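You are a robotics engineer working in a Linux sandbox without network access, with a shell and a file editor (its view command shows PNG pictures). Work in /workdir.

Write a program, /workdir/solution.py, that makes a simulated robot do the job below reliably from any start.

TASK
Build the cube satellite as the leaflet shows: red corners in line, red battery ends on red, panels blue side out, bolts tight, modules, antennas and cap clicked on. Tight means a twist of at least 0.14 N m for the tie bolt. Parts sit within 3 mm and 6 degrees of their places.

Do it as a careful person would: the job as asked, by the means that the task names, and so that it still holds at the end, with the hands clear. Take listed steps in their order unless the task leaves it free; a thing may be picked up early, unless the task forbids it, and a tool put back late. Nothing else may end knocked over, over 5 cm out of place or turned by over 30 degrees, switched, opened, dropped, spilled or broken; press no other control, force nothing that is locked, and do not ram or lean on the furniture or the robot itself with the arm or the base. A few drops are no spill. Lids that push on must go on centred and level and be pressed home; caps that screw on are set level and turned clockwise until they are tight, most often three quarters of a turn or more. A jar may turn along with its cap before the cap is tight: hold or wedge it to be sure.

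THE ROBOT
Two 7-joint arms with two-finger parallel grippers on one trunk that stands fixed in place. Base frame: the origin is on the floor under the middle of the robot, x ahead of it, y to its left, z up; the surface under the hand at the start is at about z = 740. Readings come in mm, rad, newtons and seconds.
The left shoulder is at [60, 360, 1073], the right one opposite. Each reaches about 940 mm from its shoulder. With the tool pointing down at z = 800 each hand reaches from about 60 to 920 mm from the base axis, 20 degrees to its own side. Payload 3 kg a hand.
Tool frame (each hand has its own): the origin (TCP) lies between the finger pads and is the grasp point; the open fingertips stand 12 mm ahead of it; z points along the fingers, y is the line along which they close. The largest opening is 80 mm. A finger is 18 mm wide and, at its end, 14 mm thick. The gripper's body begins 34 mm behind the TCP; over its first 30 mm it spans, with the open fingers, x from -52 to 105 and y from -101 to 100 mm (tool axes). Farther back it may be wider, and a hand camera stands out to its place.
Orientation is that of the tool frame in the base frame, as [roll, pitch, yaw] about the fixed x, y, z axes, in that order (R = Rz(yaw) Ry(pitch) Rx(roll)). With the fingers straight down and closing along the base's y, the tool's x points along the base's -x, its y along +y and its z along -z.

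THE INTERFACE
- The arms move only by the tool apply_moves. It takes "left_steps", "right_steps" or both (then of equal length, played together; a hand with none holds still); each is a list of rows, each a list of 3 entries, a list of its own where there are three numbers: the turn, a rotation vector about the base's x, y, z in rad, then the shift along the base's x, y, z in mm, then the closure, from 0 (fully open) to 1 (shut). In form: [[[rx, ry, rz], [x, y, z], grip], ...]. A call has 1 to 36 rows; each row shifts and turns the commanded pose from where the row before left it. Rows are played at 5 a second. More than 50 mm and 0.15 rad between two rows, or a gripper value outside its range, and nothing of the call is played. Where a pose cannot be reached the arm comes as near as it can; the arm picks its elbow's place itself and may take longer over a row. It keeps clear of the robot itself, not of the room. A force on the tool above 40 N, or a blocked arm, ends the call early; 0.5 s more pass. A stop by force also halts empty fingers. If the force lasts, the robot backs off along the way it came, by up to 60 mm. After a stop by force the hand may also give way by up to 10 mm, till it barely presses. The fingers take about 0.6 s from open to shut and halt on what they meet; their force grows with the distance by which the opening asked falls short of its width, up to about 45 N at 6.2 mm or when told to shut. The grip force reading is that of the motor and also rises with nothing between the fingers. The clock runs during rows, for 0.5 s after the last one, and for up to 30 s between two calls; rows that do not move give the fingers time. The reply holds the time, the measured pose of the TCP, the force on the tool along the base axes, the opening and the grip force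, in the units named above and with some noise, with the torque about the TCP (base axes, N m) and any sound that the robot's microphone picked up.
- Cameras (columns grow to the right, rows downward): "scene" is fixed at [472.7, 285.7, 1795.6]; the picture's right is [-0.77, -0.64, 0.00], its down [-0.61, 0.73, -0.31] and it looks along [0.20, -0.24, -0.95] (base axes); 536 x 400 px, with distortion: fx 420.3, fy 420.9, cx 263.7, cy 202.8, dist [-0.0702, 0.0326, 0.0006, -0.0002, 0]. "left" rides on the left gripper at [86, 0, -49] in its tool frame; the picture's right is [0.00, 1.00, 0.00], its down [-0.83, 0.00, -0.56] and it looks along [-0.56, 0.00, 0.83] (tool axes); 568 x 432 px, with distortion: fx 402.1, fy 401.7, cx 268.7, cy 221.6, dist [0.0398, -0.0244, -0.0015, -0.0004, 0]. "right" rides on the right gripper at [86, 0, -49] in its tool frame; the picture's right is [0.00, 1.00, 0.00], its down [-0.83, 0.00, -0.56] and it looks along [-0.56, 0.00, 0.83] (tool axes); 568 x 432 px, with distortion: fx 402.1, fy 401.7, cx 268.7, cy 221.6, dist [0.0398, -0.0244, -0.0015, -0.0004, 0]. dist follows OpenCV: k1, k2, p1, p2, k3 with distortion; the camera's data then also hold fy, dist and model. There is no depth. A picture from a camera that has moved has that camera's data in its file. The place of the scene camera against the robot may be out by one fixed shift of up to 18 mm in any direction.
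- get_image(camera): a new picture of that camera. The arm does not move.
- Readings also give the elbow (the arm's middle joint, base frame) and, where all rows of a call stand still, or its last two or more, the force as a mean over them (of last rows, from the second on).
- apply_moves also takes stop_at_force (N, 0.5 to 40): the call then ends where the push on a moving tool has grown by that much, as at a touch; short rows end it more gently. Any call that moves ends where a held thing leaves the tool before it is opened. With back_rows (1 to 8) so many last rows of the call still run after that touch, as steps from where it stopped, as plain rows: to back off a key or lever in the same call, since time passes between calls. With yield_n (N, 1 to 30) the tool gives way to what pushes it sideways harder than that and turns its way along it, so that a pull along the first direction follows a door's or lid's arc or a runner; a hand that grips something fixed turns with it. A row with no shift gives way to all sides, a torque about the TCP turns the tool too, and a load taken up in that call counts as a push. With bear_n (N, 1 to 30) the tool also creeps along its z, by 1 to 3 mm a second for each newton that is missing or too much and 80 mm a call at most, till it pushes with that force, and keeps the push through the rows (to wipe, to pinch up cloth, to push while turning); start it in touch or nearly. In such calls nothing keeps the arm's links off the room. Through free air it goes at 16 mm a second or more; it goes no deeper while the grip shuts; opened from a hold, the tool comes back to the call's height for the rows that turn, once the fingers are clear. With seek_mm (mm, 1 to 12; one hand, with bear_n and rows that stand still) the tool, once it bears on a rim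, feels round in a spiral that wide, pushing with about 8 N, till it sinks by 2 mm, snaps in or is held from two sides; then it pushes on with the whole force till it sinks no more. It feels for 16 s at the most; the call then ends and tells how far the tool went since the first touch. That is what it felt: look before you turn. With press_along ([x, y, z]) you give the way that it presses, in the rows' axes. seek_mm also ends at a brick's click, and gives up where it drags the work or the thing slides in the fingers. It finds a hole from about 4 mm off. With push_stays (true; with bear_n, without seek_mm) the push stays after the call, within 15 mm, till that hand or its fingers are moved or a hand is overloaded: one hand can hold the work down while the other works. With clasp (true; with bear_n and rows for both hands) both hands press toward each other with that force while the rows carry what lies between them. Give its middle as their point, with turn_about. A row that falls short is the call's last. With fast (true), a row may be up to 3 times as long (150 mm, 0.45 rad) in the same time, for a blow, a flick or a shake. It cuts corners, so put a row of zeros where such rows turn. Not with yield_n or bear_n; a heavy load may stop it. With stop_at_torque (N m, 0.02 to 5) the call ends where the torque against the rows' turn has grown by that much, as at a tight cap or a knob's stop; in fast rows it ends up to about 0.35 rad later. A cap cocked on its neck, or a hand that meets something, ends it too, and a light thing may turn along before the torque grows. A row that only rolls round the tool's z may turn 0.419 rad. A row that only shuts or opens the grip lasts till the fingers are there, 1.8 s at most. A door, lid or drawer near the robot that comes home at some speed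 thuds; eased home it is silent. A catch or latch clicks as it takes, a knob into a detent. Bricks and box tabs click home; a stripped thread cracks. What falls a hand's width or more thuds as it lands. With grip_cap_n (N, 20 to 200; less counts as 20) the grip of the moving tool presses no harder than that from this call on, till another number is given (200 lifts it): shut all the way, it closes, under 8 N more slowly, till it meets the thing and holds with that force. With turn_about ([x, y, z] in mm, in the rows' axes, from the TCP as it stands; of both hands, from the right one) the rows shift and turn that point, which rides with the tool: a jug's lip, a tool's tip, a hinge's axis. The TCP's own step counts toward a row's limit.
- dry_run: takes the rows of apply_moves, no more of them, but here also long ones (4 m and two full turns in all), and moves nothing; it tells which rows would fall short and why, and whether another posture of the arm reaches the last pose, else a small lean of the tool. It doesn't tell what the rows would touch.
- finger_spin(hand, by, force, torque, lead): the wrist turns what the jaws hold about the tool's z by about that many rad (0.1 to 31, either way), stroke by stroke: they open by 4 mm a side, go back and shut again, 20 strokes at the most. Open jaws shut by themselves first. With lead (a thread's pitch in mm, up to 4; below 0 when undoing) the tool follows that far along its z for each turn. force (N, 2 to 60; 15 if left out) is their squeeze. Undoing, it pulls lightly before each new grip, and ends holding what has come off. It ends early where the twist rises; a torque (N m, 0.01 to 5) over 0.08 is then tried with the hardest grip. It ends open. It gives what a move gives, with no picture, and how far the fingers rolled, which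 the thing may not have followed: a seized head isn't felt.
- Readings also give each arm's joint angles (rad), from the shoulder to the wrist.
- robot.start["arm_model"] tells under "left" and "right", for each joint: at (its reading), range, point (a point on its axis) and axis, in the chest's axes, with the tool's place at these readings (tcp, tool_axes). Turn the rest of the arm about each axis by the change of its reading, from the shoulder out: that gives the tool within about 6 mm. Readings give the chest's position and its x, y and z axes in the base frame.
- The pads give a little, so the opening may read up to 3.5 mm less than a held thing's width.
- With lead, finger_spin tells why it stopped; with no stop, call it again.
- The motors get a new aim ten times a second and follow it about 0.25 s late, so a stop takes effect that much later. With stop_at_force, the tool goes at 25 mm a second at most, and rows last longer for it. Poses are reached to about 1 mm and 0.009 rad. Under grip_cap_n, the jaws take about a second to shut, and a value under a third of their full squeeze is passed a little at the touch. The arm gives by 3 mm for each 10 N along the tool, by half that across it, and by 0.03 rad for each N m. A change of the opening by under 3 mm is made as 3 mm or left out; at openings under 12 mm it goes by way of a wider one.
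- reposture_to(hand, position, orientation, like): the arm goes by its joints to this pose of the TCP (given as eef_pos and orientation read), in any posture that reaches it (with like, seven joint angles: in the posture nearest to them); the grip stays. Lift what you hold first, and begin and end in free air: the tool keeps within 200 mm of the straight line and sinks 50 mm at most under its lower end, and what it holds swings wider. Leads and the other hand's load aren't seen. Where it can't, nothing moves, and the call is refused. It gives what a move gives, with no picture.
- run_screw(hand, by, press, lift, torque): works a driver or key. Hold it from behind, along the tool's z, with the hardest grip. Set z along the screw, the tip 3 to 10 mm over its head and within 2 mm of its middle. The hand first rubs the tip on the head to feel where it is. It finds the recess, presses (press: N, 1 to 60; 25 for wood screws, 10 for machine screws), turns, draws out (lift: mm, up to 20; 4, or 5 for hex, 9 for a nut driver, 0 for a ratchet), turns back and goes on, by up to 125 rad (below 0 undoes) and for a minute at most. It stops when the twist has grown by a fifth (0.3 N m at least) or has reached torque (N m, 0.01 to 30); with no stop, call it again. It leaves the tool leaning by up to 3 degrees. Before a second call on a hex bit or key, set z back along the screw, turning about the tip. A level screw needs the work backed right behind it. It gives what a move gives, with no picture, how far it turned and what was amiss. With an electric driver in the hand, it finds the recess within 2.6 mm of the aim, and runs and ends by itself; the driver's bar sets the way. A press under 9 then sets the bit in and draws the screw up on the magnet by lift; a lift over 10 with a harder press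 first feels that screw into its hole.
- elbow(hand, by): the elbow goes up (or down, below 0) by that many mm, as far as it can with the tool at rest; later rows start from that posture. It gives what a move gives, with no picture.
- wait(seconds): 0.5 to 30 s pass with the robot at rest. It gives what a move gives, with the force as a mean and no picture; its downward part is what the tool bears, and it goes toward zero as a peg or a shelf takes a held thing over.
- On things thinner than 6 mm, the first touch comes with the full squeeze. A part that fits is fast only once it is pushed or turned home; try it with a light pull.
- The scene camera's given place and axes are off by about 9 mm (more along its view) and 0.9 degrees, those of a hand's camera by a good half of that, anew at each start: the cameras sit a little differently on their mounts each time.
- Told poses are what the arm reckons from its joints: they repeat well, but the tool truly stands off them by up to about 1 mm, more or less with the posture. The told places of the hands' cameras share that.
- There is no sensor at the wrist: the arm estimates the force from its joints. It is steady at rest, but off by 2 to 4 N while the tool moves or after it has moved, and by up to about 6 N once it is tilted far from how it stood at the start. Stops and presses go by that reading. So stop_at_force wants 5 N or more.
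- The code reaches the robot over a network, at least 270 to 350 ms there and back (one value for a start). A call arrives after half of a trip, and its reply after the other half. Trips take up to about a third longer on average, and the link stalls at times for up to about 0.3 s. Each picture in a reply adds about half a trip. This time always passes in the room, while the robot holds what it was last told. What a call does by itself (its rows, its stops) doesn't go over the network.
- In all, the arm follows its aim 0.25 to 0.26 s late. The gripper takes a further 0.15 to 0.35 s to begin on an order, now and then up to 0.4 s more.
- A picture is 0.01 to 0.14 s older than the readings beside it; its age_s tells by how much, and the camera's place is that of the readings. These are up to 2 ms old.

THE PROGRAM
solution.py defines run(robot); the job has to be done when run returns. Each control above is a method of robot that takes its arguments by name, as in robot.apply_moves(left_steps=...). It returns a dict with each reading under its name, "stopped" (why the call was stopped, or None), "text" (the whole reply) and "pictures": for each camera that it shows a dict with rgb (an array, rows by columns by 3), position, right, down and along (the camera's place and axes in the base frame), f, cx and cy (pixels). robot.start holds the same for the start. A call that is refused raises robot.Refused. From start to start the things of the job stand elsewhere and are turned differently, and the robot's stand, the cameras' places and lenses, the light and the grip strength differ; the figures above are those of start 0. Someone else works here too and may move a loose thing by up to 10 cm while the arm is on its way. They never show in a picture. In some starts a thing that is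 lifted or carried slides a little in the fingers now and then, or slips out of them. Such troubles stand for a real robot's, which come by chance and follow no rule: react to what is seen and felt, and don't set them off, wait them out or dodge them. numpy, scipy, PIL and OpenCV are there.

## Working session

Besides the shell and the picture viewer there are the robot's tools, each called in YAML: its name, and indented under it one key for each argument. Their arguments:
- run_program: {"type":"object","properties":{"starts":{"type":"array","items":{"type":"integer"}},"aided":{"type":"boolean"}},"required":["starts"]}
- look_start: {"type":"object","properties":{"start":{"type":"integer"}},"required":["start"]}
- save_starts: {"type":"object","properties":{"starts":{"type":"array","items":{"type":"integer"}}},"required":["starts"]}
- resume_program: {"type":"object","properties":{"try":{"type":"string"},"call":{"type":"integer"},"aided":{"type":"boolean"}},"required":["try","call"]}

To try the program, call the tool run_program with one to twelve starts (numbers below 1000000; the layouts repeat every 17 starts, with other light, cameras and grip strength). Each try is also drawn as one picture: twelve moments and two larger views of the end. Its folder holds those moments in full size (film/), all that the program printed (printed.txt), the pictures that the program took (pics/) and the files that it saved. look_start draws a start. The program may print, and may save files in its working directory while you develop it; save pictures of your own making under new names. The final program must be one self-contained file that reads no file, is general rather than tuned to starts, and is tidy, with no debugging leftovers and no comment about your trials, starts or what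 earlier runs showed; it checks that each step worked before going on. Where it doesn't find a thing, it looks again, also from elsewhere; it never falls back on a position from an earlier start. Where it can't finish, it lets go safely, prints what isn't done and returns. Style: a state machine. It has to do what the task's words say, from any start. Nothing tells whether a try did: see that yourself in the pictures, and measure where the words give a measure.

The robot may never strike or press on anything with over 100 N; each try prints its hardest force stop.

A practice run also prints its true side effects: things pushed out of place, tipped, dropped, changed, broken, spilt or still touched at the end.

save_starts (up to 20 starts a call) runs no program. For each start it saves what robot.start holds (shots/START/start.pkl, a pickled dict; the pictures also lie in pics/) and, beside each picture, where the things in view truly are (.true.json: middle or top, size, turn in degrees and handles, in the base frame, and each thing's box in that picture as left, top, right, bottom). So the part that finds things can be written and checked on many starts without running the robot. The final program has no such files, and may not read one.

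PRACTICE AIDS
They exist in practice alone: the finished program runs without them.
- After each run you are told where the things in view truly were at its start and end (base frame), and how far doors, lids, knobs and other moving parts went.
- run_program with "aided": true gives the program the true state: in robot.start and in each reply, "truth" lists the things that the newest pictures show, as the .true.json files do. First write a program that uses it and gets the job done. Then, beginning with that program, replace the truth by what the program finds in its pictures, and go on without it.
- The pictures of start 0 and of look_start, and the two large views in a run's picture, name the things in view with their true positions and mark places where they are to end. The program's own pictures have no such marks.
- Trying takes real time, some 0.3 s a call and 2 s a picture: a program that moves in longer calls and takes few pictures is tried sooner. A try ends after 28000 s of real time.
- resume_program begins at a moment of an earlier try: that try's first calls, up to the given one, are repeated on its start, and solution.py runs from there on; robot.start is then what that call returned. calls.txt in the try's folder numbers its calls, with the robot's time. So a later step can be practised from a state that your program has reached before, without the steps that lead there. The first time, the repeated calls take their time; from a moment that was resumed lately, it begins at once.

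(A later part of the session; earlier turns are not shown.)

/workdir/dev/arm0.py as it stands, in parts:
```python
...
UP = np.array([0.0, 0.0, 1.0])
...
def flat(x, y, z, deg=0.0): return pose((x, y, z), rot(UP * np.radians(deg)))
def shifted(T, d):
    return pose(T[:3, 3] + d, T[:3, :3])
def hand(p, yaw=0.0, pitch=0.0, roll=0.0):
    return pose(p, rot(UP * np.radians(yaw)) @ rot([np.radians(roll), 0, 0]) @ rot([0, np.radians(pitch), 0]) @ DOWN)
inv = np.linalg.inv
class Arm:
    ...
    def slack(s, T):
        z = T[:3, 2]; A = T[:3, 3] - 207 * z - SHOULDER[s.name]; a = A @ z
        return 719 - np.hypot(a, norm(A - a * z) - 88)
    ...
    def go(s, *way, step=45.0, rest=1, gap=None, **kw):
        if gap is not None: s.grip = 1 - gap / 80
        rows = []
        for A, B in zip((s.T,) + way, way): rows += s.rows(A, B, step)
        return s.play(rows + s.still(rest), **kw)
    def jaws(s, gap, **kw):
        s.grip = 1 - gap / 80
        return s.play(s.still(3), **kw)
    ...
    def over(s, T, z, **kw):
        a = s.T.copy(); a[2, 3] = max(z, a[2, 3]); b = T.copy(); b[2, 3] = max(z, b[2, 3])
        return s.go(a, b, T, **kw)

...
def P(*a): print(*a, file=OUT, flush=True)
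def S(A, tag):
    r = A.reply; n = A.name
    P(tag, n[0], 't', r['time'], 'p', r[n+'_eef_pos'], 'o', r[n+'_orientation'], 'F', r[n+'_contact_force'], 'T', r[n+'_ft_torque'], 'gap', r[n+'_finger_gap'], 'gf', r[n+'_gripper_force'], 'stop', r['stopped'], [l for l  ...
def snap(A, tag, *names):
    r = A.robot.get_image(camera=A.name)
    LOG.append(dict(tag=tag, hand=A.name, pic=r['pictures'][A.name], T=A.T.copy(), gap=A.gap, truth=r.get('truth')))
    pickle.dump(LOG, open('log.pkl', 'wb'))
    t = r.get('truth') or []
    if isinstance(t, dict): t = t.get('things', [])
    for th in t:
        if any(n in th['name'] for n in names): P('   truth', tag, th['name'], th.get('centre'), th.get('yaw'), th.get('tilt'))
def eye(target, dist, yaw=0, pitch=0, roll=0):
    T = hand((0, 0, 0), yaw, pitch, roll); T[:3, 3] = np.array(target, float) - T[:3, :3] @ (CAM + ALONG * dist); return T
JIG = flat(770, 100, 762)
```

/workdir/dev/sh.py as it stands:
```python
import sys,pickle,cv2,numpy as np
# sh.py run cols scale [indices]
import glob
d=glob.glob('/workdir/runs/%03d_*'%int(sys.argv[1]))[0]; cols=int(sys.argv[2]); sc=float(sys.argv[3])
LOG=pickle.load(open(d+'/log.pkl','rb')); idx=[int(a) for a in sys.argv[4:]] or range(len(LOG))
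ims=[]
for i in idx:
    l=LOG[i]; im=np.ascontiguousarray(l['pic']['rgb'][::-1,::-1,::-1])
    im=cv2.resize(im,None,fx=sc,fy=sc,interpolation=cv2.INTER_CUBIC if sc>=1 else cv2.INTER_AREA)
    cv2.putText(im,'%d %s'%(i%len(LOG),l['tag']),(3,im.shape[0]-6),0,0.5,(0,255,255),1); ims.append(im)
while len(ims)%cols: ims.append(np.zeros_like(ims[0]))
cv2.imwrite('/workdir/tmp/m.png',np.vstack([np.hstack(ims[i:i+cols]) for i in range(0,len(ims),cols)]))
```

View /workdir/tmp/m.png

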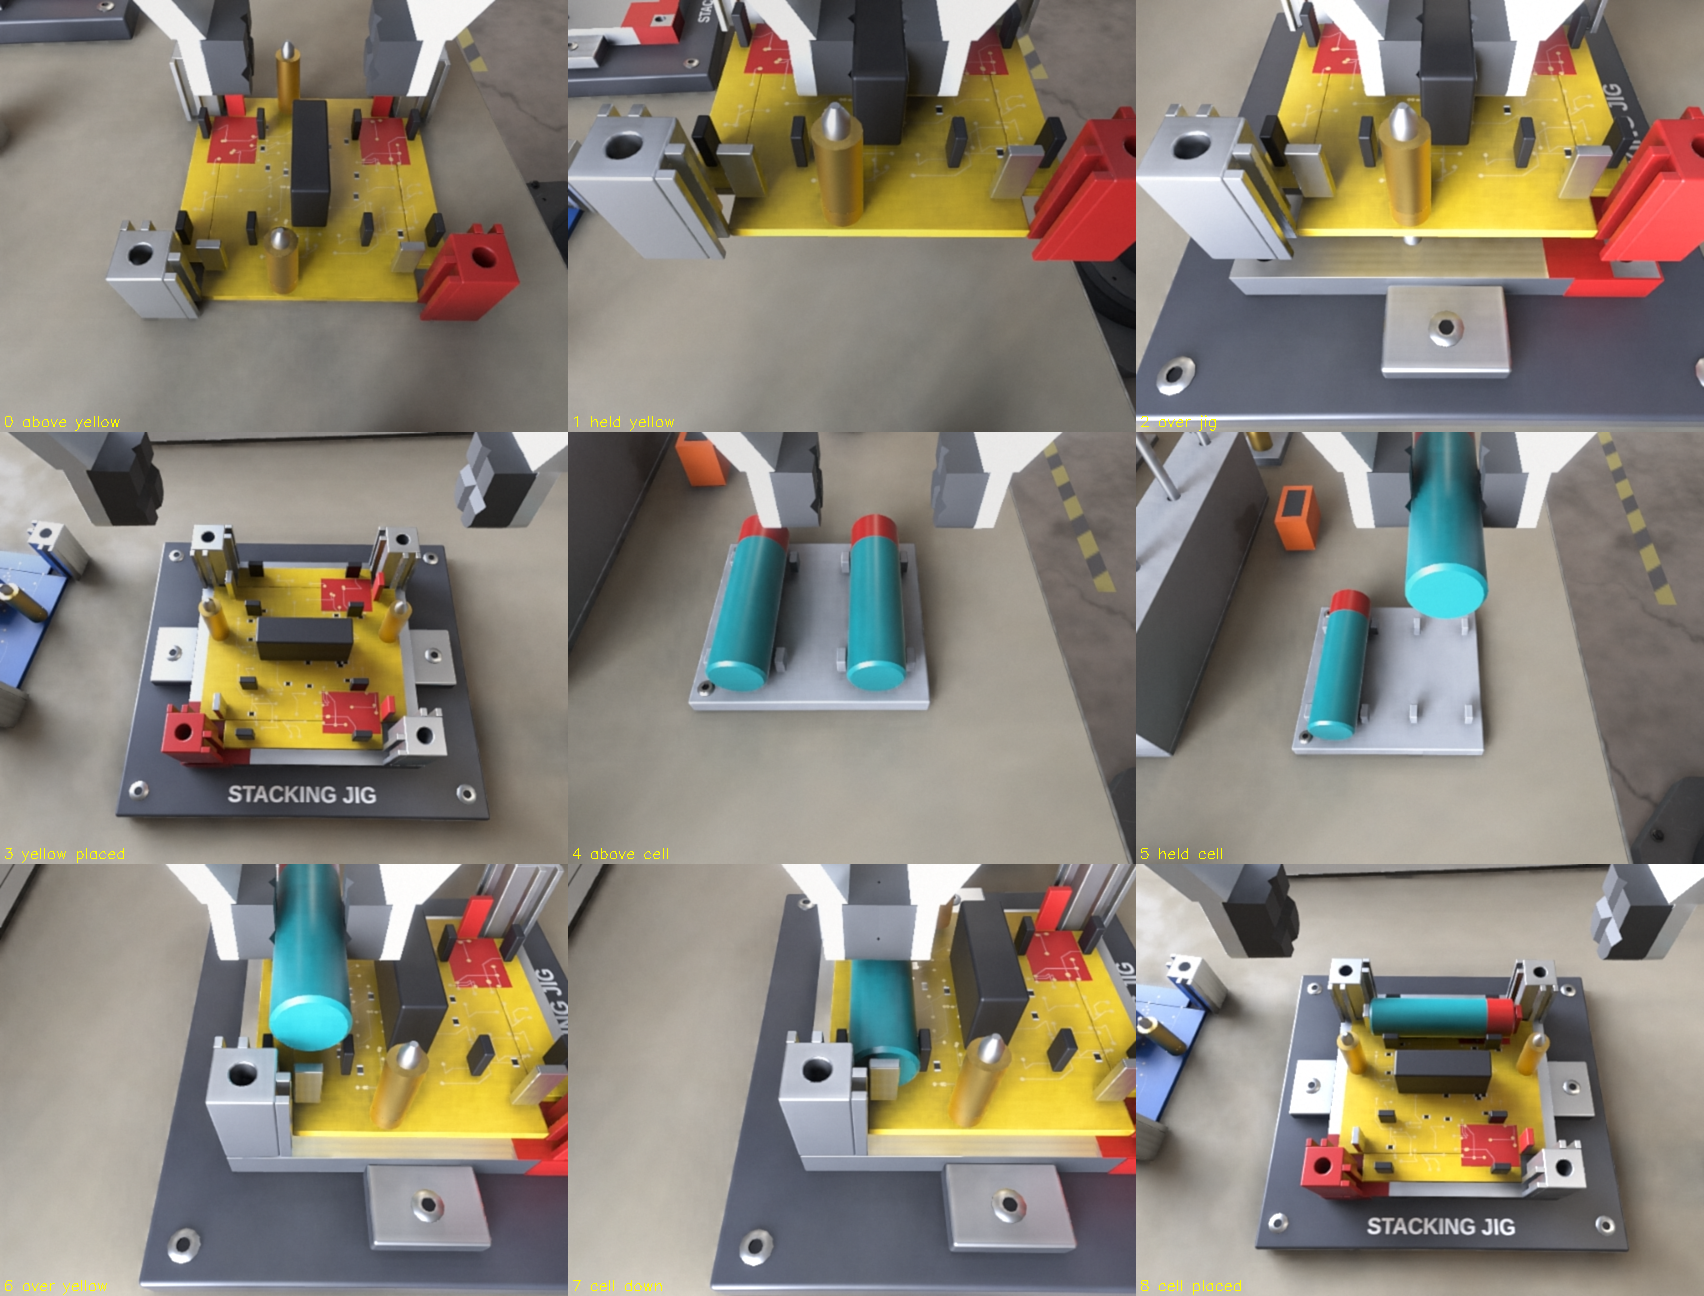

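```bash
cd /workdir; tail -22 runs/008_start0/calls.txt | cut -c1-200; cat > dev/x2.py <<'E'
def run(robot):
    L = Arm(robot, 'left'); R = Arm(robot, 'right')
    G = hand((0, 0, 8), -90)
    D = JIG @ flat(29.5, 0, 11)
    S(L, 'start')
    for z in (18, 16, 14, 12, 10, 8, 6, 4, 2):
        L.go(shifted(D @ G, (2.5 if z > 11 else 1, 0, z)), step=2, stop_at_force=8); S(L, 'down%d' % z)
        if z in (14, 10, 4): snap(L, 'z%d' % z, 'cell')
        if L.gap < 5: break
    L.jaws(20); S(L, 'open'); snap(L, 'open', 'cell')
E
cat dev/arm0.py dev/x2.py > solution.py
```

```text
16 25.0 s apply_moves
17 25.4 s get_image
18 27.8 s apply_moves
19 29.7 s apply_moves
20 31.1 s apply_moves
21 34.7 s apply_moves
22 35.0 s get_image
23 39.6 s apply_moves
24 40.0 s get_image
25 42.8 s apply_moves
26 44.7 s apply_moves
27 46.7 s apply_moves
28 48.6 s apply_moves
29 48.9 s get_image
30 51.9 s apply_moves
31 52.3 s get_image
32 54.6 s apply_moves
33 54.9 s get_image
34 56.9 s apply_moves
35 58.4 s apply_moves
36 62.0 s apply_moves
37 62.4 s get_image
```

resume_program:
  try: "runs/008_start0"
  call: 30
  aided: true

```text
start 0: the program ran to its end; ended at 68 s after 14 calls; force stops 0; side effects: none; picture: runs/009_start0/film.png
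truly, at the start (base frame, mm): yellow battery deck middle [623.0, 272.0, 757.0], turned -95.0 degrees; green computer deck middle [648.0, 419.0, 757.0], turned -77.0 degrees; blue radio deck middle [795.0, 279.0, 757.0], turned -98.0 degrees; top plate middle [797.0, 415.0, 751.0], turned -91.0 degrees; battery cell middle [609.0, -70.0, 755.0], turned -90.0 degrees; battery cell middle [651.0, -70.0, 755.0], turned -90.0 degrees; solar panel middle [820.0, -124.0, 785.0], turned -90.0 degrees; solar panel middle [820.0, -216.0, 785.0], turned -90.0 degrees; solar panel middle [868.0, -124.0, 785.0], turned -90.0 degrees; solar panel middle [870.0, -216.0, 785.0], turned -90.0 degrees; orange plug in module middle [688.0, -165.0, 750.0], turned -87.0 degrees; purple plug in module middle [618.0, -215.0, 750.0], turned -113.0 degrees; tie bolt middle [730.0, -50.0, 800.0], turned -90.0 degrees; tie bolt middle [730.0, -94.0, 800.0], turned -90.0 degrees; tie bolt middle [730.0, -138.0, 800.0], turned -90.0 degrees; tie bolt middle [730.0, -182.0, 800.0], turned -90.0 degrees
truly, at the end (base frame, mm): yellow battery deck middle [770.0, 100.0, 779.0], turned -90.0 degrees; green computer deck middle [648.0, 419.0, 757.0], turned -77.0 degrees; blue radio deck middle [795.0, 279.0, 757.0], turned -98.0 degrees; top plate middle [797.0, 415.0, 751.0], turned -91.0 degrees; battery cell middle [799.0, 100.0, 774.0], turned -90.0 degrees; battery cell middle [651.0, -70.0, 755.0], turned -90.0 degrees; solar panel middle [820.0, -124.0, 785.0], turned -90.0 degrees; solar panel middle [820.0, -216.0, 785.0], turned -90.0 degrees; solar panel middle [868.0, -124.0, 785.0], turned -90.0 degrees; solar panel middle [870.0, -216.0, 785.0], turned -90.0 degrees; orange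 plug in module middle [688.0, -165.0, 750.0], turned -87.0 degrees; purple plug in module middle [618.0, -215.0, 750.0], turned -113.0 degrees; tie bolt middle [730.0, -50.0, 800.0], turned -90.0 degrees; tie bolt middle [730.0, -94.0, 800.0], turned -90.0 degrees; tie bolt middle [730.0, -138.0, 800.0], turned -90.0 degrees; tie bolt middle [730.0, -182.0, 800.0], turned -90.0 degrees
```

```bash
cd /workdir; cat runs/009_start0/out.txt; python3 dev/sh.py 9 2 1.3
```

```text
start l t 51.9 p [799.2, 100.0, 801.1] o [3.14, -0.003, 1.569] F [0.0, 1.3, -0.7] T [0.06, 0.22, -0.09] gap 16.7 gf 45.0 stop None []
down18 l t 53.4 p [801.9, 100.2, 798.4] o [3.14, -0.003, 1.571] F [0.3, 1.0, 0.0] T [0.06, 0.24, -0.06] gap 16.7 gf 44.9 stop None []
down16 l t 54.6 p [801.9, 100.1, 797.4] o [-3.136, 0.003, 1.57] F [0.9, 1.1, 0.8] T [0.12, 0.28, -0.07] gap 16.7 gf 44.7 stop None []
down14 l t 56.1 p [801.9, 100.1, 795.0] o [3.14, -0.003, 1.571] F [1.1, 0.7, -0.2] T [0.24, 0.23, -0.07] gap 16.7 gf 44.6 stop None []
   truth z14 battery cell [802.0, 100.0, 784.0] -90.0 0
   truth z14 battery cell [651.0, -70.0, 755.0] -90.0 0
down12 l t 58.1 p [802.4, 100.0, 793.7] o [3.14, -0.003, 1.571] F [1.0, 0.7, 0.2] T [0.27, 0.23, -0.1] gap 16.7 gf 44.8 stop None []
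down10 l t 59.5 p [800.7, 100.2, 790.4] o [3.142, 0.009, 1.571] F [-0.3, 0.8, 1.6] T [0.21, 0.08, 0.02] gap 16.7 gf 45.2 stop None []
   truth z10 battery cell [801.0, 100.0, 780.0] -90.0 1
   truth z10 battery cell [651.0, -70.0, 755.0] -90.0 0
down8 l t 61.3 p [800.6, 100.1, 789.7] o [3.14, -0.002, 1.571] F [-0.3, 0.3, 1.7] T [0.15, 0.18, -0.03] gap 16.7 gf 45.1 stop None []
down6 l t 62.7 p [800.0, 100.1, 786.2] o [3.14, -0.004, 1.571] F [-0.7, 1.3, 1.1] T [0.11, 0.19, 0.02] gap 16.7 gf 45.1 stop None []
down4 l t 63.9 p [799.9, 99.5, 784.7] o [-3.134, 0.001, 1.571] F [-2.4, -0.3, 0.1] T [0.18, 0.09, -0.01] gap 16.7 gf 44.6 stop None []
   truth z4 battery cell [800.0, 100.0, 774.0] -90.0 1
   truth z4 battery cell [651.0, -70.0, 755.0] -90.0 0
down2 l t 66.1 p [799.8, 99.5, 784.8] o [3.14, 0.002, 1.571] F [-1.8, 0.5, -0.3] T [0.18, 0.06, -0.03] gap 16.7 gf 44.6 stop stopped in row 2 (left hand): the force on the tool changed by as much as was asked; the commanded pose now lies on the row's line, as far along as the tool got ["stopped in row 2 (left hand): the force on the tool changed by as much as was asked; the commanded pose now lies on the row's line, as far along as the tool got"]
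open l t 67.5 p [800.0, 99.7, 784.6] o [3.14, 0.002, 1.571] F [0.8, 0.8, 0.6] T [0.09, 0.12, -0.06] gap 19.7 gf 0.1 stop None []
   truth open battery cell [799.0, 100.0, 774.0] -90.0 0
   truth open battery cell [651.0, -70.0, 755.0] -90.0 0
```

View /workdir/tmp/m.png

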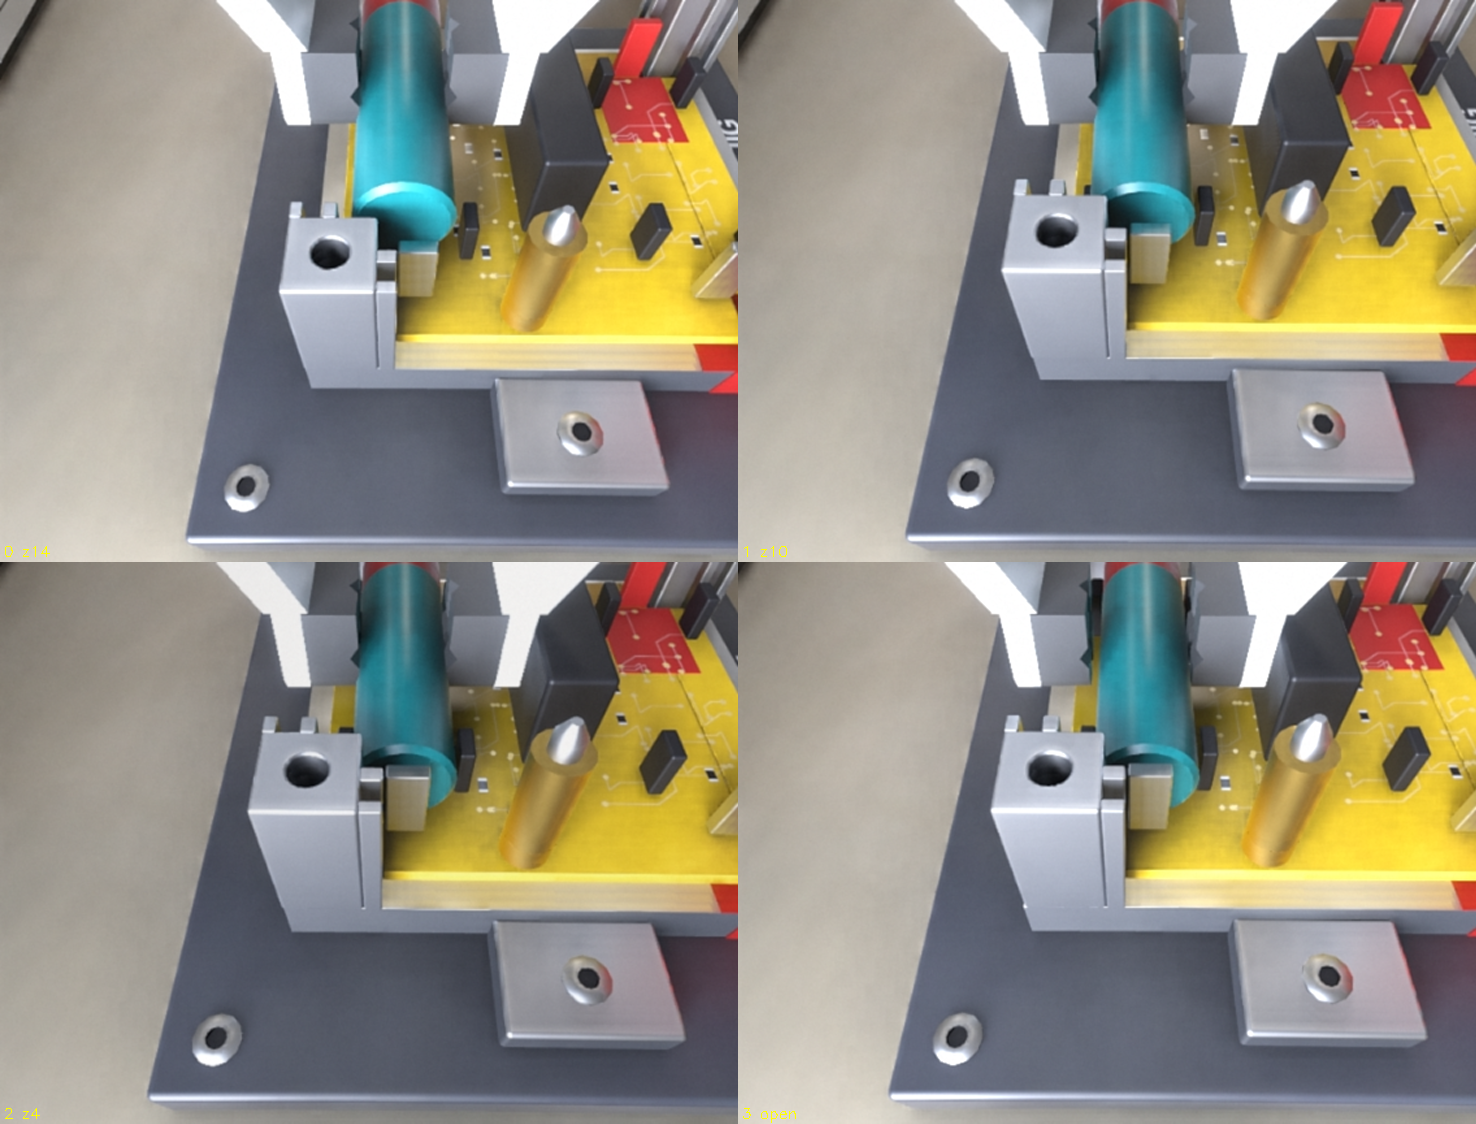

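```bash
cd /workdir; cat > dev/x3.py <<'E'
def run(robot):
    L = Arm(robot, 'left'); R = Arm(robot, 'right')
    L.go(shifted(L.T, UP * 60))
    C = flat(651, -70, 755)
    G = hand((0, 0, 3.7), 0)
    L.over(shifted(C @ G, UP * 40), 900, gap=80); S(L, 'above'); snap(L, 'above cell', 'cell')
    L.go(C @ G, step=10, stop_at_force=8); S(L, 'at')
    L.jaws(0); S(L, 'shut')
    L.go(shifted(L.T, UP * 22), step=10); S(L, 'lift'); snap(L, 'held cell', 'cell')
    C = flat(609, -70, 755)
    L.go(shifted(C @ G, UP * 22)); L.go(shifted(C @ G, -UP * 3), step=4, stop_at_force=6); S(L, 'down')
    L.jaws(80); L.go(shifted(L.T, UP * 40)); snap(L, 'moved', 'cell')
    G = hand((0, 0, 3.7), -90)
    L.over(shifted(C @ G, UP * 40), 880, gap=30); S(L, 'above')
    L.go(C @ G, step=10, stop_at_force=8); S(L, 'at')
    L.jaws(0); S(L, 'shut')
    L.go(shifted(L.T, UP * 70), step=20); S(L, 'lift'); snap(L, 'held cell', 'cell')
    D = JIG @ flat(-29.5, 0, 12)
    L.over(shifted(D @ G, (-1, 0, 22)), 880); S(L, 'over'); snap(L, 'over yellow', 'cell')
    L.go(shifted(D @ G, (-0.5, 0, 3)), step=3, stop_at_force=8); S(L, 'down'); snap(L, 'cell down', 'cell')
    L.jaws(19.5); S(L, 'open')
    L.go(shifted(L.T, UP * 60), step=10); S(L, 'up'); snap(L, 'cell placed', 'cell')
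    # green
    Y = flat(648.4, 418.8, 740, 13.0)
    G = hand((12, 0, 22), -90)
    L.over(shifted(Y @ G, UP * 40), 880, gap=32); S(L, 'above')
    L.go(Y @ G, step=15, stop_at_force=8); S(L, 'at')
    G = inv(Y) @ L.T
    L.jaws(0); S(L, 'shut')
    G[0, 3] = 12
    L.go(shifted(L.T, UP * 70), step=20); S(L, 'lift'); snap(L, 'held green', 'green')
    D = JIG @ flat(0, 0, 28)
    L.over(shifted(D @ G, UP * 9), 860); S(L, 'over'); snap(L, 'over jig', 'green')
    L.go(shifted(D @ G, -UP * 3), step=2, stop_at_force=6); S(L, 'down')
    L.jaws(32); S(L, 'open')
    L.go(shifted(L.T, UP * 80)); L.go(eye((770, 100, 800), 150, 0, 10), gap=80); snap(L, 'green placed', 'green', 'cell')
    L.go(hand((600, 350, 950)))
    # orange, right arm
    M = flat(688, -165, 740, 3)
    G = hand((0, 0, 19), 0, -15)
    R.over(shifted(M @ G, UP * 40), 900, gap=50); S(R, 'above'); snap(R, 'above orange', 'orange')
    R.go(M @ G, step=15, stop_at_force=8); S(R, 'at')
    G = inv(M) @ R.T
    R.jaws(0); S(R, 'shut')
    G[1, 3] = 0
    R.go(shifted(R.T, UP * 60), step=20); S(R, 'lift'); snap(R, 'held orange', 'orange')
    D = JIG @ flat(-26, 0, 30)
    P('slack', R.slack(D @ G))
    R.over(shifted(D @ G, UP * 12), 890); S(R, 'over'); snap(R, 'over socket', 'orange')
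    R.go(shifted(D @ G, -UP * 6), step=2, stop_at_force=6); S(R, 'down'); snap(R, 'touch', 'orange')
    R.go(shifted(R.T, -UP * 10), step=2, stop_at_force=22); S(R, 'push'); snap(R, 'pushed', 'orange')
E
cat dev/arm0.py dev/x3.py > solution.py
```

```text
(no output)
```

resume_program:
  try: "runs/008_start0"
  call: 35
  aided: true

```text
start 0: the program ran to its end; ended at 146 s after 49 calls; force stops 0; side effects: none; picture: runs/010_start0/film.png
truly, at the start (base frame, mm): yellow battery deck middle [623.0, 272.0, 757.0], turned -95.0 degrees; green computer deck middle [648.0, 419.0, 757.0], turned -77.0 degrees; blue radio deck middle [795.0, 279.0, 757.0], turned -98.0 degrees; top plate middle [797.0, 415.0, 751.0], turned -91.0 degrees; battery cell middle [609.0, -70.0, 755.0], turned -90.0 degrees; battery cell middle [651.0, -70.0, 755.0], turned -90.0 degrees; solar panel middle [820.0, -124.0, 785.0], turned -90.0 degrees; solar panel middle [820.0, -216.0, 785.0], turned -90.0 degrees; solar panel middle [868.0, -124.0, 785.0], turned -90.0 degrees; solar panel middle [870.0, -216.0, 785.0], turned -90.0 degrees; orange plug in module middle [688.0, -165.0, 750.0], turned -87.0 degrees; purple plug in module middle [618.0, -215.0, 750.0], turned -113.0 degrees; tie bolt middle [730.0, -50.0, 800.0], turned -90.0 degrees; tie bolt middle [730.0, -94.0, 800.0], turned -90.0 degrees; tie bolt middle [730.0, -138.0, 800.0], turned -90.0 degrees; tie bolt middle [730.0, -182.0, 800.0], turned -90.0 degrees
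truly, at the end (base frame, mm): yellow battery deck middle [757.0, 99.0, 782.0], turned -91.0 degrees; green computer deck middle [770.0, 100.0, 816.0], turned -90.0 degrees; blue radio deck middle [795.0, 279.0, 757.0], turned -98.0 degrees; top plate middle [797.0, 415.0, 751.0], turned -91.0 degrees; battery cell middle [728.0, 100.0, 775.0], turned -91.0 degrees; solar panel middle [820.0, -124.0, 785.0], turned -90.0 degrees; solar panel middle [820.0, -216.0, 785.0], turned -90.0 degrees; solar panel middle [868.0, -124.0, 785.0], turned -90.0 degrees; solar panel middle [870.0, -216.0, 785.0], turned -90.0 degrees; orange plug in module middle [688.0, -165.0, 750.0], turned -87.0 degrees; purple plug in module middle [618.0, -215.0, 750.0], turned -113.0 degrees; tie bolt middle [730.0, -94.0, 800.0], turned -90.0 degrees; tie bolt middle [730.0, -138.0, 800.0], turned -90.0 degrees; tie bolt middle [729.0, -182.0, 800.0], turned -90.0 degrees; whip antenna middle [730.0, -245.0, 783.0], turned -90.0 degrees; whip antenna middle [730.0, -285.0, 783.0], turned -90.0 degrees
```

```bash
cd /workdir; cut -c1-260 runs/010_start0/out.txt; python3 dev/sh.py 10 4 0.8
```

```text
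above l t 65.9 p [650.9, -69.4, 798.8] o [-3.138, 0.001, 3.141] F [-0.7, 0.0, -0.5] T [0.25, -0.07, -0.04] gap 79.9 gf 0.1 stop None ['heard: thud']
   truth above cell battery cell [786.0, 99.0, 780.0] -91.0 39
   truth above cell battery cell [651.0, -70.0, 755.0] -90.0 0
at l t 69.1 p [651.0, -70.1, 758.7] o [3.138, -0.005, -3.141] F [-1.4, -0.7, -0.5] T [0.25, -0.02, 0.12] gap 79.9 gf 0.1 stop None []
shut l t 71.1 p [651.0, -70.2, 758.9] o [3.138, -0.005, 3.14] F [-1.4, -0.6, -0.4] T [0.25, -0.02, 0.12] gap 64.3 gf 44.7 stop None []
lift l t 72.8 p [650.7, -70.0, 780.7] o [3.138, -0.005, 3.14] F [-0.6, 0.5, -0.1] T [0.18, 0.0, 0.05] gap 64.3 gf 45.1 stop None []
   truth held cell battery cell [786.0, 99.0, 780.0] -91.0 39
   truth held cell battery cell [651.0, -70.0, 777.0] -90.0 0
down l t 76.9 p [609.7, -70.2, 759.1] o [-3.14, 0.001, -3.142] F [-0.1, 0.3, -0.2] T [0.21, 0.15, -0.05] gap 64.3 gf 45.0 stop stopped in row 8 (left hand): the force on the tool changed by as much as was asked; the commanded pose now lies on the row's line, a
   truth moved battery cell [786.0, 99.0, 780.0] -91.0 39
   truth moved battery cell [610.0, -70.0, 755.0] -90.0 0
above l t 84.8 p [609.4, -69.7, 798.5] o [3.138, -0.002, 1.571] F [-0.5, -0.6, 1.1] T [0.3, 0.1, -0.08] gap 30.3 gf 0.1 stop None []
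at l t 87.4 p [608.9, -70.1, 760.2] o [-3.138, 0.004, 1.571] F [1.7, 0.2, -0.3] T [0.14, 0.22, 0.09] gap 30.3 gf 0.0 stop None []
shut l t 89.3 p [609.0, -70.2, 760.0] o [-3.138, 0.004, 1.571] F [1.0, 0.4, -0.7] T [0.1, 0.14, 0.09] gap 16.7 gf 44.9 stop None []
lift l t 91.2 p [609.2, -70.6, 829.2] o [-3.138, 0.004, 1.571] F [-0.7, 1.5, 0.1] T [0.02, 0.01, 0.06] gap 16.7 gf 45.3 stop None []
   truth held cell battery cell [786.0, 99.0, 780.0] -91.0 39
   truth held cell battery cell [609.0, -71.0, 824.0] -90.0 2
over l t 94.5 p [740.0, 100.3, 802.3] o [3.136, 0.0, 1.569] F [-2.0, 0.0, 4.2] T [0.22, -0.1, 0.04] gap 16.7 gf 45.2 stop None []
   truth over yellow battery cell [786.0, 98.0, 780.0] -91.0 39
   truth over yellow battery cell [740.0, 100.0, 798.0] -90.0 1
down l t 96.5 p [740.1, 100.4, 802.3] o [3.131, -0.002, 1.569] F [0.0, -0.4, 0.6] T [0.21, -0.05, 0.03] gap 16.7 gf 45.1 stop stopped in row 3 (left hand): the force on the tool changed by as much as was asked; the commanded pose now lies on the row's line, as
   truth cell down battery cell [786.0, 98.0, 780.0] -91.0 39
   truth cell down battery cell [740.0, 101.0, 797.0] -90.0 1
open l t 98.4 p [739.3, 99.7, 802.5] o [-3.14, -0.002, 1.571] F [-0.4, -1.2, 0.0] T [0.24, 0.07, 0.02] gap 19.7 gf 0.1 stop None []
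up l t 100.7 p [739.5, 99.6, 862.3] o [-3.14, -0.002, 1.571] F [1.1, 0.8, 0.6] T [0.09, 0.16, 0.05] gap 19.7 gf 0.1 stop None []
   truth cell placed battery cell [786.0, 98.0, 780.0] -91.0 39
   truth cell placed battery cell [728.0, 100.0, 775.0] -91.0 96
above l t 104.4 p [660.0, 421.5, 801.8] o [3.14, 0.0, 1.794] F [0.3, 0.1, 0.3] T [0.15, 0.15, 0.05] gap 32.0 gf 0.0 stop None []
at l t 107.1 p [660.3, 421.5, 761.9] o [3.141, 0.0, 1.803] F [0.2, 0.1, 0.1] T [0.14, -0.08, 0.08] gap 32.0 gf 0.0 stop None []
shut l t 108.9 p [660.4, 421.5, 761.9] o [3.141, 0.0, 1.803] F [0.4, 0.4, 0.2] T [0.08, -0.05, 0.09] gap 19.7 gf 44.5 stop None []
lift l t 110.8 p [660.3, 421.8, 831.8] o [3.141, 0.0, 1.803] F [-0.6, 0.0, -0.3] T [0.14, 0.06, -0.09] gap 19.7 gf 44.6 stop None []
   truth held green green computer deck [649.0, 419.0, 826.0] -77.0 0
over l t 114.3 p [782.3, 98.8, 823.4] o [3.138, -0.005, 1.574] F [-0.3, 0.3, 4.3] T [0.29, 0.15, 0.03] gap 19.4 gf 44.8 stop None []
   truth over jig green computer deck [770.0, 99.0, 816.0] -90.0 1
down l t 116.4 p [782.3, 98.5, 823.4] o [3.14, -0.005, 1.574] F [0.1, 0.8, 1.3] T [0.24, 0.1, 0.07] gap 19.4 gf 44.6 stop stopped in row 4 (left hand): the force on the tool changed by as much as was asked; the commanded pose now lies on the row's line, as far
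open l t 118.2 p [781.7, 99.4, 823.4] o [-3.137, 0.002, 1.574] F [-0.2, 0.8, 0.7] T [0.23, 0.0, 0.06] gap 32.6 gf 0.1 stop None []
   truth green placed green computer deck [770.0, 100.0, 816.0] -90.0 2
   truth green placed battery cell [786.0, 98.0, 780.0] -91.0 39
   truth green placed battery cell [728.0, 100.0, 775.0] -91.0 96
above r t 129.7 p [687.9, -164.4, 800.3] o [3.138, 0.263, -3.089] F [-1.0, -1.0, 6.0] T [0.29, -0.07, -0.03] gap 50.0 gf 0.1 stop None []
   truth above orange orange plug in module [688.0, -165.0, 750.0] -87.0 0
at r t 131.6 p [688.0, -164.9, 800.1] o [-3.138, 0.269, -3.086] F [-0.2, -0.7, 4.9] T [0.27, 0.24, -0.12] gap 50.0 gf 0.1 stop stopped in row 1 (right hand): the force on the tool changed by as much as was asked; the commanded pose now lies on the row's line, 
shut r t 133.9 p [688.3, -164.8, 800.6] o [3.141, 0.262, -3.085] F [0.4, -1.2, 3.8] T [0.25, 0.0, 0.04] gap 0.0 gf 35.1 stop None []
lift r t 135.5 p [687.7, -165.2, 860.0] o [3.14, 0.258, -3.088] F [0.5, -1.3, 1.3] T [0.23, 0.31, -0.01] gap 0.0 gf 34.9 stop None []
   truth held orange orange plug in module [688.0, -165.0, 750.0] -87.0 0
slack 24.253583084975844
over r t 138.9 p [743.4, 100.7, 863.4] o [-3.14, 0.272, -3.138] F [-0.8, -2.5, 1.9] T [0.44, 0.16, 0.13] gap 0.0 gf 35.0 stop None []
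down r t 142.3 p [744.3, 99.8, 847.2] o [-3.136, 0.269, 3.14] F [-0.7, -2.5, 4.0] T [0.28, 0.18, 0.07] gap 0.0 gf 34.6 stop None []
push r t 144.9 p [744.5, 99.8, 836.8] o [-3.136, 0.269, 3.14] F [1.0, -0.7, 3.2] T [0.06, 0.38, -0.08] gap 0.0 gf 34.8 stop None []
```

View /workdir/tmp/m.png

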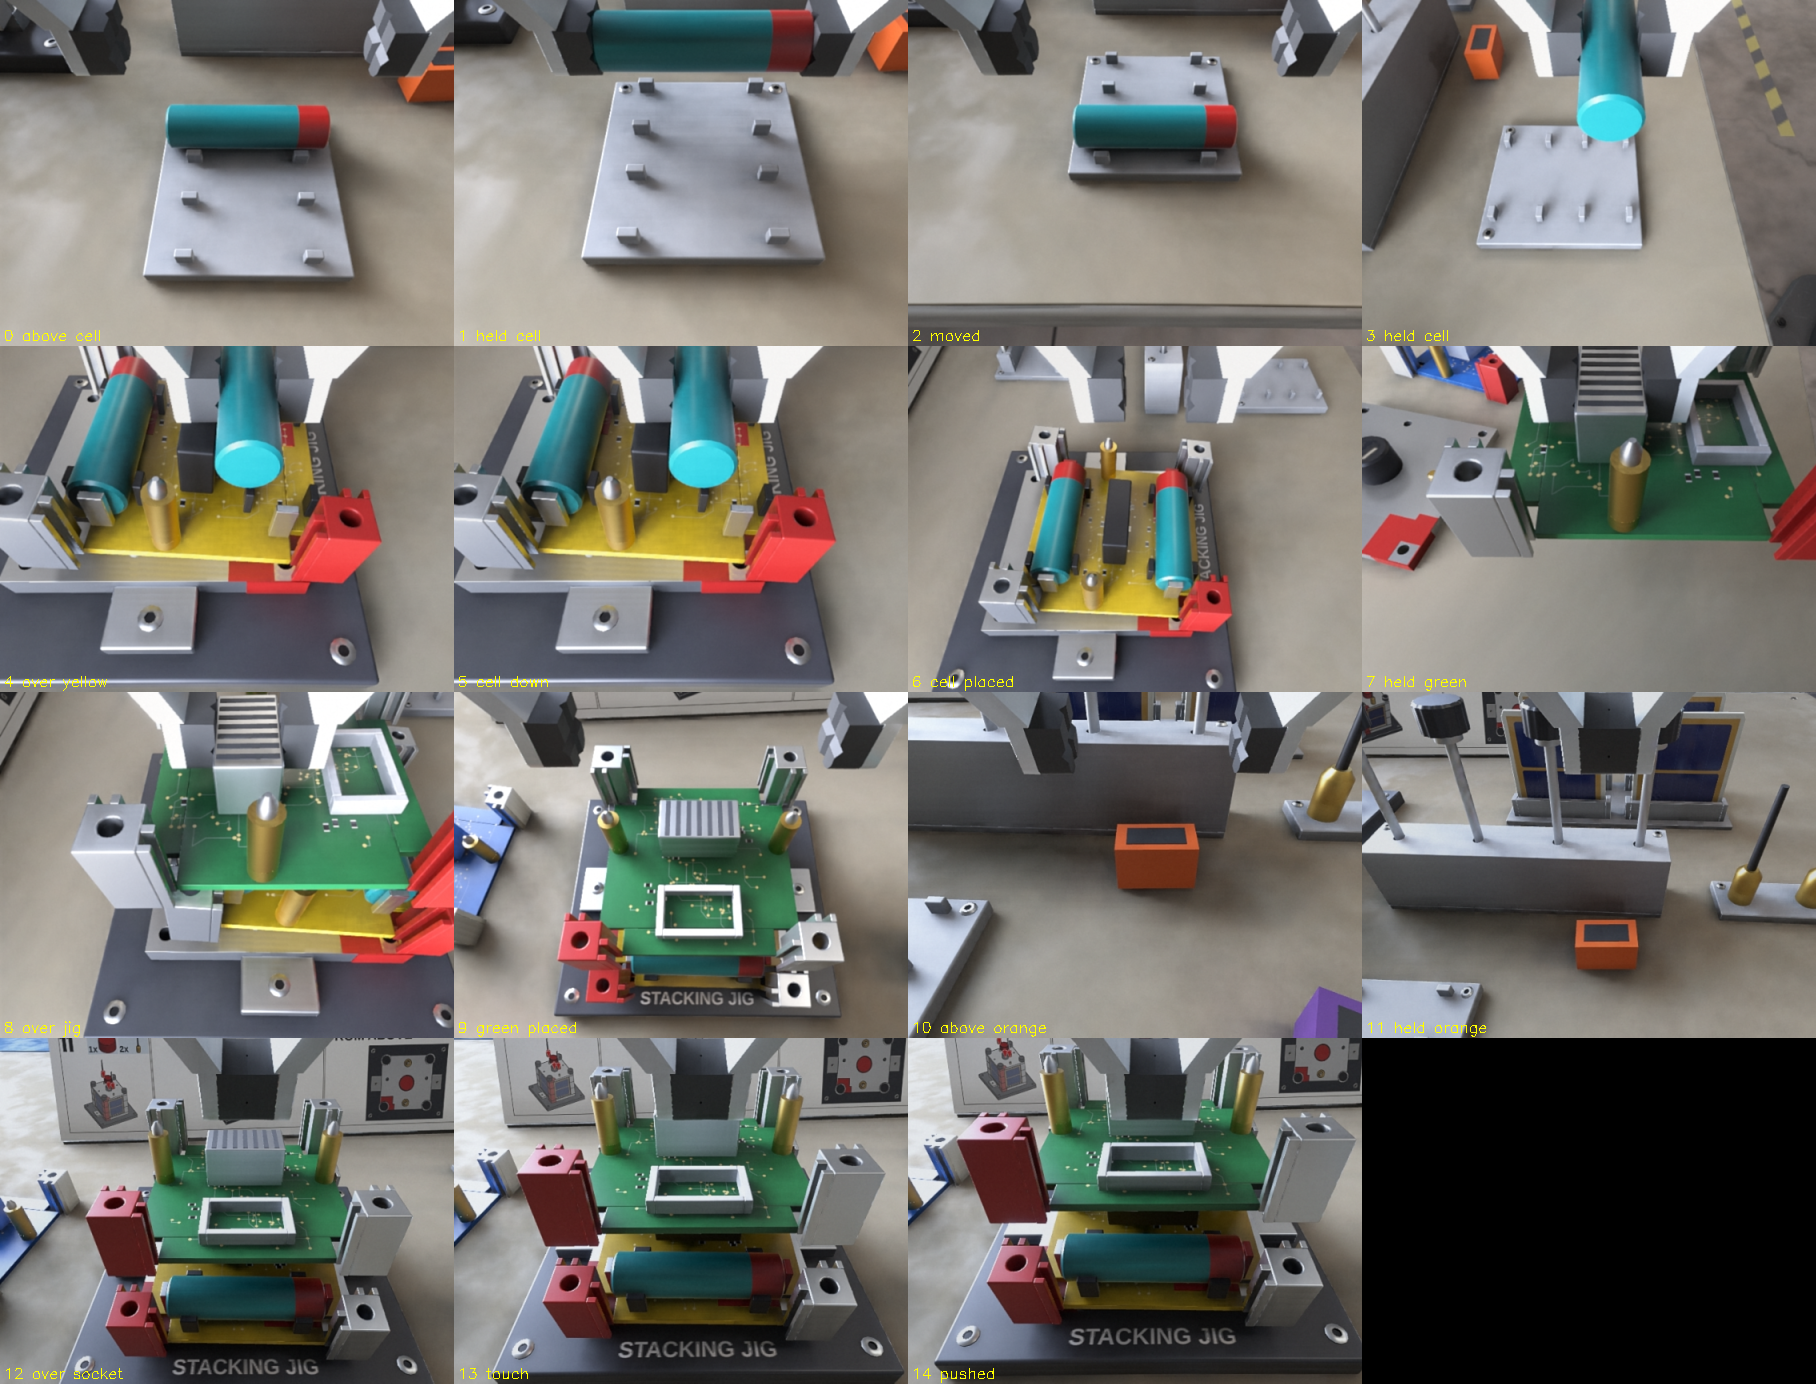

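```bash
cd /workdir; sed -n 30,45p runs/010_start0/calls.txt; ls runs/010_start0/film; cat runs/010_start0/printed.txt | head
```

```text
30 51.9 s apply_moves
31 52.3 s get_image
32 56.2 s apply_moves
33 56.5 s get_image
34 58.4 s apply_moves
35 59.8 s apply_moves
36 61.3 s apply_moves
37 65.9 s apply_moves
38 66.2 s get_image
39 69.1 s apply_moves
40 71.1 s apply_moves
41 72.8 s apply_moves
42 73.1 s get_image
43 74.5 s apply_moves
44 76.9 s apply_moves
45 78.8 s apply_moves
00_49s.png
01_56s.png
02_69s.png
03_75s.png
04_80s.png
05_87s.png
06_101s.png
07_107s.png
08_114s.png
09_123s.png
10_139s.png
11_146s.png
```

View /workdir/runs/010_start0/film.png

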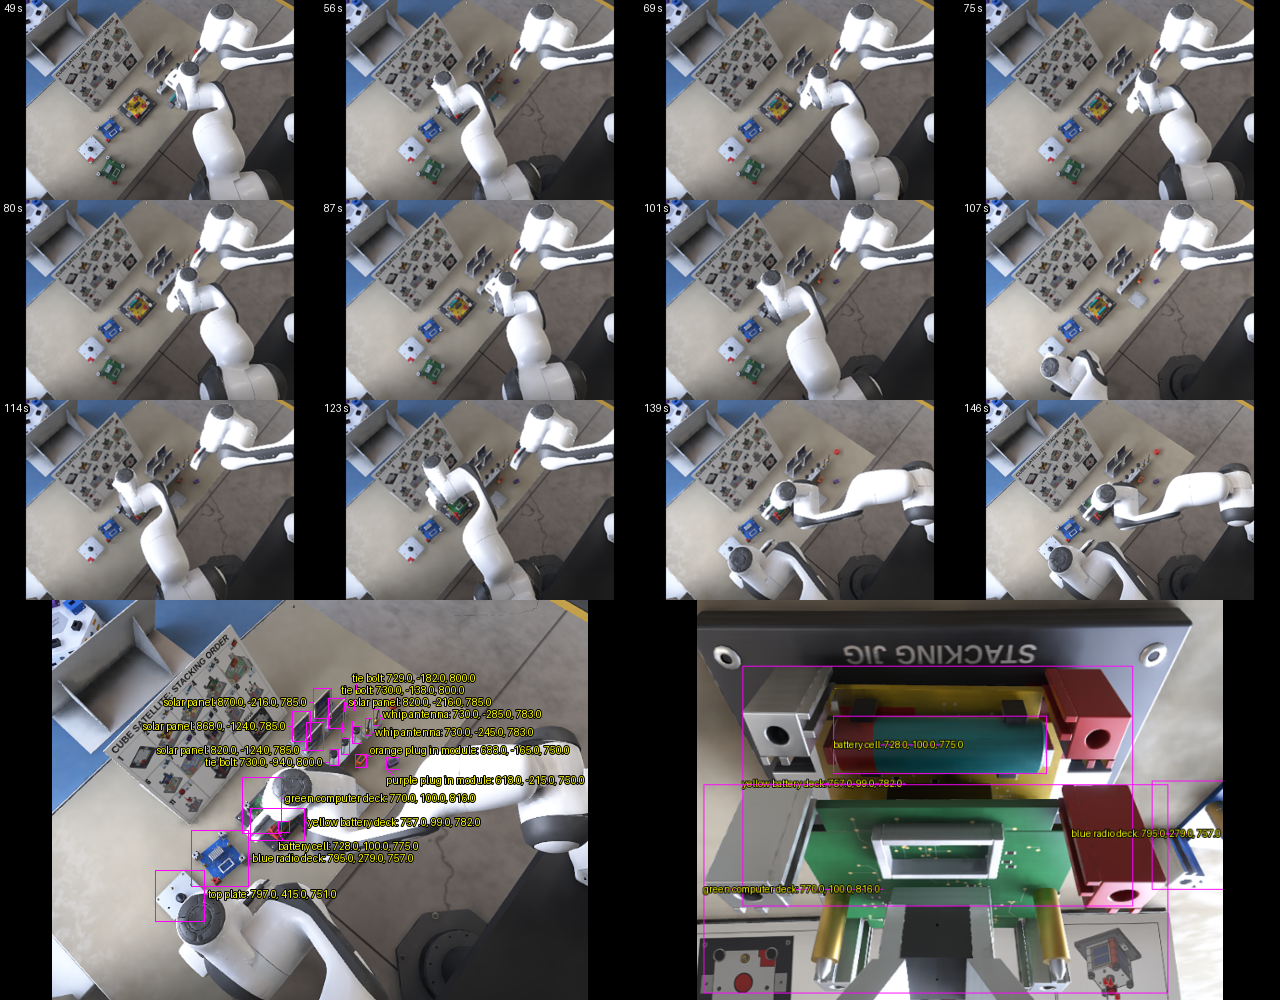

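```bash
cd /workdir; cat > dev/x2.py <<'E'
def run(robot):
    L = Arm(robot, 'left'); R = Arm(robot, 'right')
    G = hand((0, 0, 8), -90)
    D = JIG @ flat(29.5, 0, 11)
    S(L, 'start'); snap(L, 'start', 'cell', 'yellow')
    L.go(shifted(D @ G, -UP * 3), step=2, stop_at_force=8); S(L, 'down'); snap(L, 'cell down', 'cell', 'yellow')
    L.jaws(22); S(L, 'open'); snap(L, 'open', 'cell', 'yellow')
    L.go(shifted(L.T, UP * 12)); S(L, 'up'); snap(L, 'up', 'cell', 'yellow')
    L.go(shifted(L.T, UP * 30)); S(L, 'up'); snap(L, 'up', 'cell', 'yellow')
    L.go(shifted(L.T, UP * 30)); S(L, 'up'); snap(L, 'up', 'cell', 'yellow')
E
cat dev/arm0.py dev/x2.py > solution.py
```

```text
(no output)
```

resume_program:
  try: "runs/008_start0"
  call: 30
  aided: true

```text
start 0: the program ran to its end; ended at 64 s after 11 calls; force stops 0; side effects: none; picture: runs/011_start0/film.png
truly, at the start (base frame, mm): yellow battery deck middle [623.0, 272.0, 757.0], turned -95.0 degrees; green computer deck middle [648.0, 419.0, 757.0], turned -77.0 degrees; blue radio deck middle [795.0, 279.0, 757.0], turned -98.0 degrees; top plate middle [797.0, 415.0, 751.0], turned -91.0 degrees; battery cell middle [609.0, -70.0, 755.0], turned -90.0 degrees; battery cell middle [651.0, -70.0, 755.0], turned -90.0 degrees; solar panel middle [820.0, -124.0, 785.0], turned -90.0 degrees; solar panel middle [820.0, -216.0, 785.0], turned -90.0 degrees; solar panel middle [868.0, -124.0, 785.0], turned -90.0 degrees; solar panel middle [870.0, -216.0, 785.0], turned -90.0 degrees; orange plug in module middle [688.0, -165.0, 750.0], turned -87.0 degrees; purple plug in module middle [618.0, -215.0, 750.0], turned -113.0 degrees; tie bolt middle [730.0, -50.0,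 800.0], turned -90.0 degrees; tie bolt middle [730.0, -94.0, 800.0], turned -90.0 degrees; tie bolt middle [730.0, -138.0, 800.0], turned -90.0 degrees; tie bolt middle [730.0, -182.0, 800.0], turned -90.0 degrees
truly, at the end (base frame, mm): yellow battery deck middle [768.0, 100.0, 836.0], turned -90.0 degrees; green computer deck middle [648.0, 419.0, 757.0], turned -77.0 degrees; blue radio deck middle [795.0, 279.0, 757.0], turned -98.0 degrees; top plate middle [797.0, 415.0, 751.0], turned -91.0 degrees; battery cell middle [797.0, 101.0, 836.0], turned -90.0 degrees; battery cell middle [651.0, -70.0, 755.0], turned -90.0 degrees; solar panel middle [820.0, -124.0, 785.0], turned -90.0 degrees; solar panel middle [820.0, -216.0, 785.0], turned -90.0 degrees; solar panel middle [868.0, -124.0, 785.0], turned -90.0 degrees; solar panel middle [870.0, -216.0, 785.0], turned -90.0 degrees; orange plug in module middle [688.0, -165.0, 750.0], turned -87.0 degrees; purple plug in module middle [618.0, -215.0, 750.0], turned -113.0 degrees; tie bolt middle [730.0, -50.0, 800.0], turned -90.0 degrees; tie bolt middle [730.0, -94.0, 800.0], turned -90.0 degrees; tie bolt middle [730.0, -138.0, 800.0], turned -90.0 degrees; tie bolt middle [730.0, -182.0, 800.0], turned -90.0 degrees
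```

```bash
cd /workdir; cut -c1-200 runs/011_start0/out.txt; python3 dev/sh.py 11 3 1
```

```text
start l t 51.9 p [799.2, 100.0, 801.1] o [3.14, -0.003, 1.569] F [0.0, 1.3, -0.7] T [0.06, 0.22, -0.09] gap 16.7 gf 45.0 stop None []
   truth start yellow battery deck [770.0, 100.0, 779.0] -90.0 0
   truth start battery cell [799.0, 100.0, 793.0] -90.0 1
   truth start battery cell [651.0, -70.0, 755.0] -90.0 0
down l t 55.9 p [799.6, 99.6, 781.9] o [3.136, 0.002, 1.571] F [-1.4, 0.3, 6.8] T [0.11, 0.14, 0.02] gap 16.7 gf 44.7 stop None []
   truth cell down yellow battery deck [770.0, 100.0, 779.0] -90.0 0
   truth cell down battery cell [800.0, 100.0, 774.0] -90.0 0
   truth cell down battery cell [651.0, -70.0, 755.0] -90.0 0
open l t 58.5 p [800.7, 100.2, 783.3] o [3.136, 0.002, 1.571] F [3.0, 0.1, 1.4] T [0.29, 0.21, -0.07] gap 21.4 gf 0.1 stop None []
   truth open yellow battery deck [770.0, 100.0, 779.0] -90.0 0
   truth open battery cell [799.0, 100.0, 774.0] -90.0 3
   truth open battery cell [651.0, -70.0, 755.0] -90.0 0
up l t 60.2 p [798.9, 100.4, 789.5] o [3.136, 0.002, 1.571] F [0.4, 1.1, -2.1] T [0.16, 0.15, -0.13] gap 21.8 gf 0.1 stop None []
   truth up yellow battery deck [767.0, 100.0, 783.0] -90.0 3
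   truth up battery cell [797.0, 100.0, 781.0] -90.0 1
   truth up battery cell [651.0, -70.0, 755.0] -90.0 0
up l t 62.0 p [799.1, 100.6, 819.5] o [3.14, 0.004, 1.571] F [-0.3, 0.8, -0.3] T [0.08, 0.0, -0.09] gap 21.8 gf 0.2 stop None []
   truth up yellow battery deck [768.0, 100.0, 812.0] -90.0 0
   truth up battery cell [797.0, 101.0, 809.0] -90.0 10
   truth up battery cell [651.0, -70.0, 755.0] -90.0 0
up l t 63.8 p [799.4, 100.5, 850.1] o [3.14, 0.004, 1.571] F [0.1, -0.7, -2.5] T [0.3, -0.01, -0.1] gap 21.8 gf 0.0 stop None []
   truth up yellow battery deck [768.0, 100.0, 841.0] -90.0 0
   truth up battery cell [797.0, 101.0, 839.0] -90.0 14
   truth up battery cell [651.0, -70.0, 755.0] -90.0 0
```

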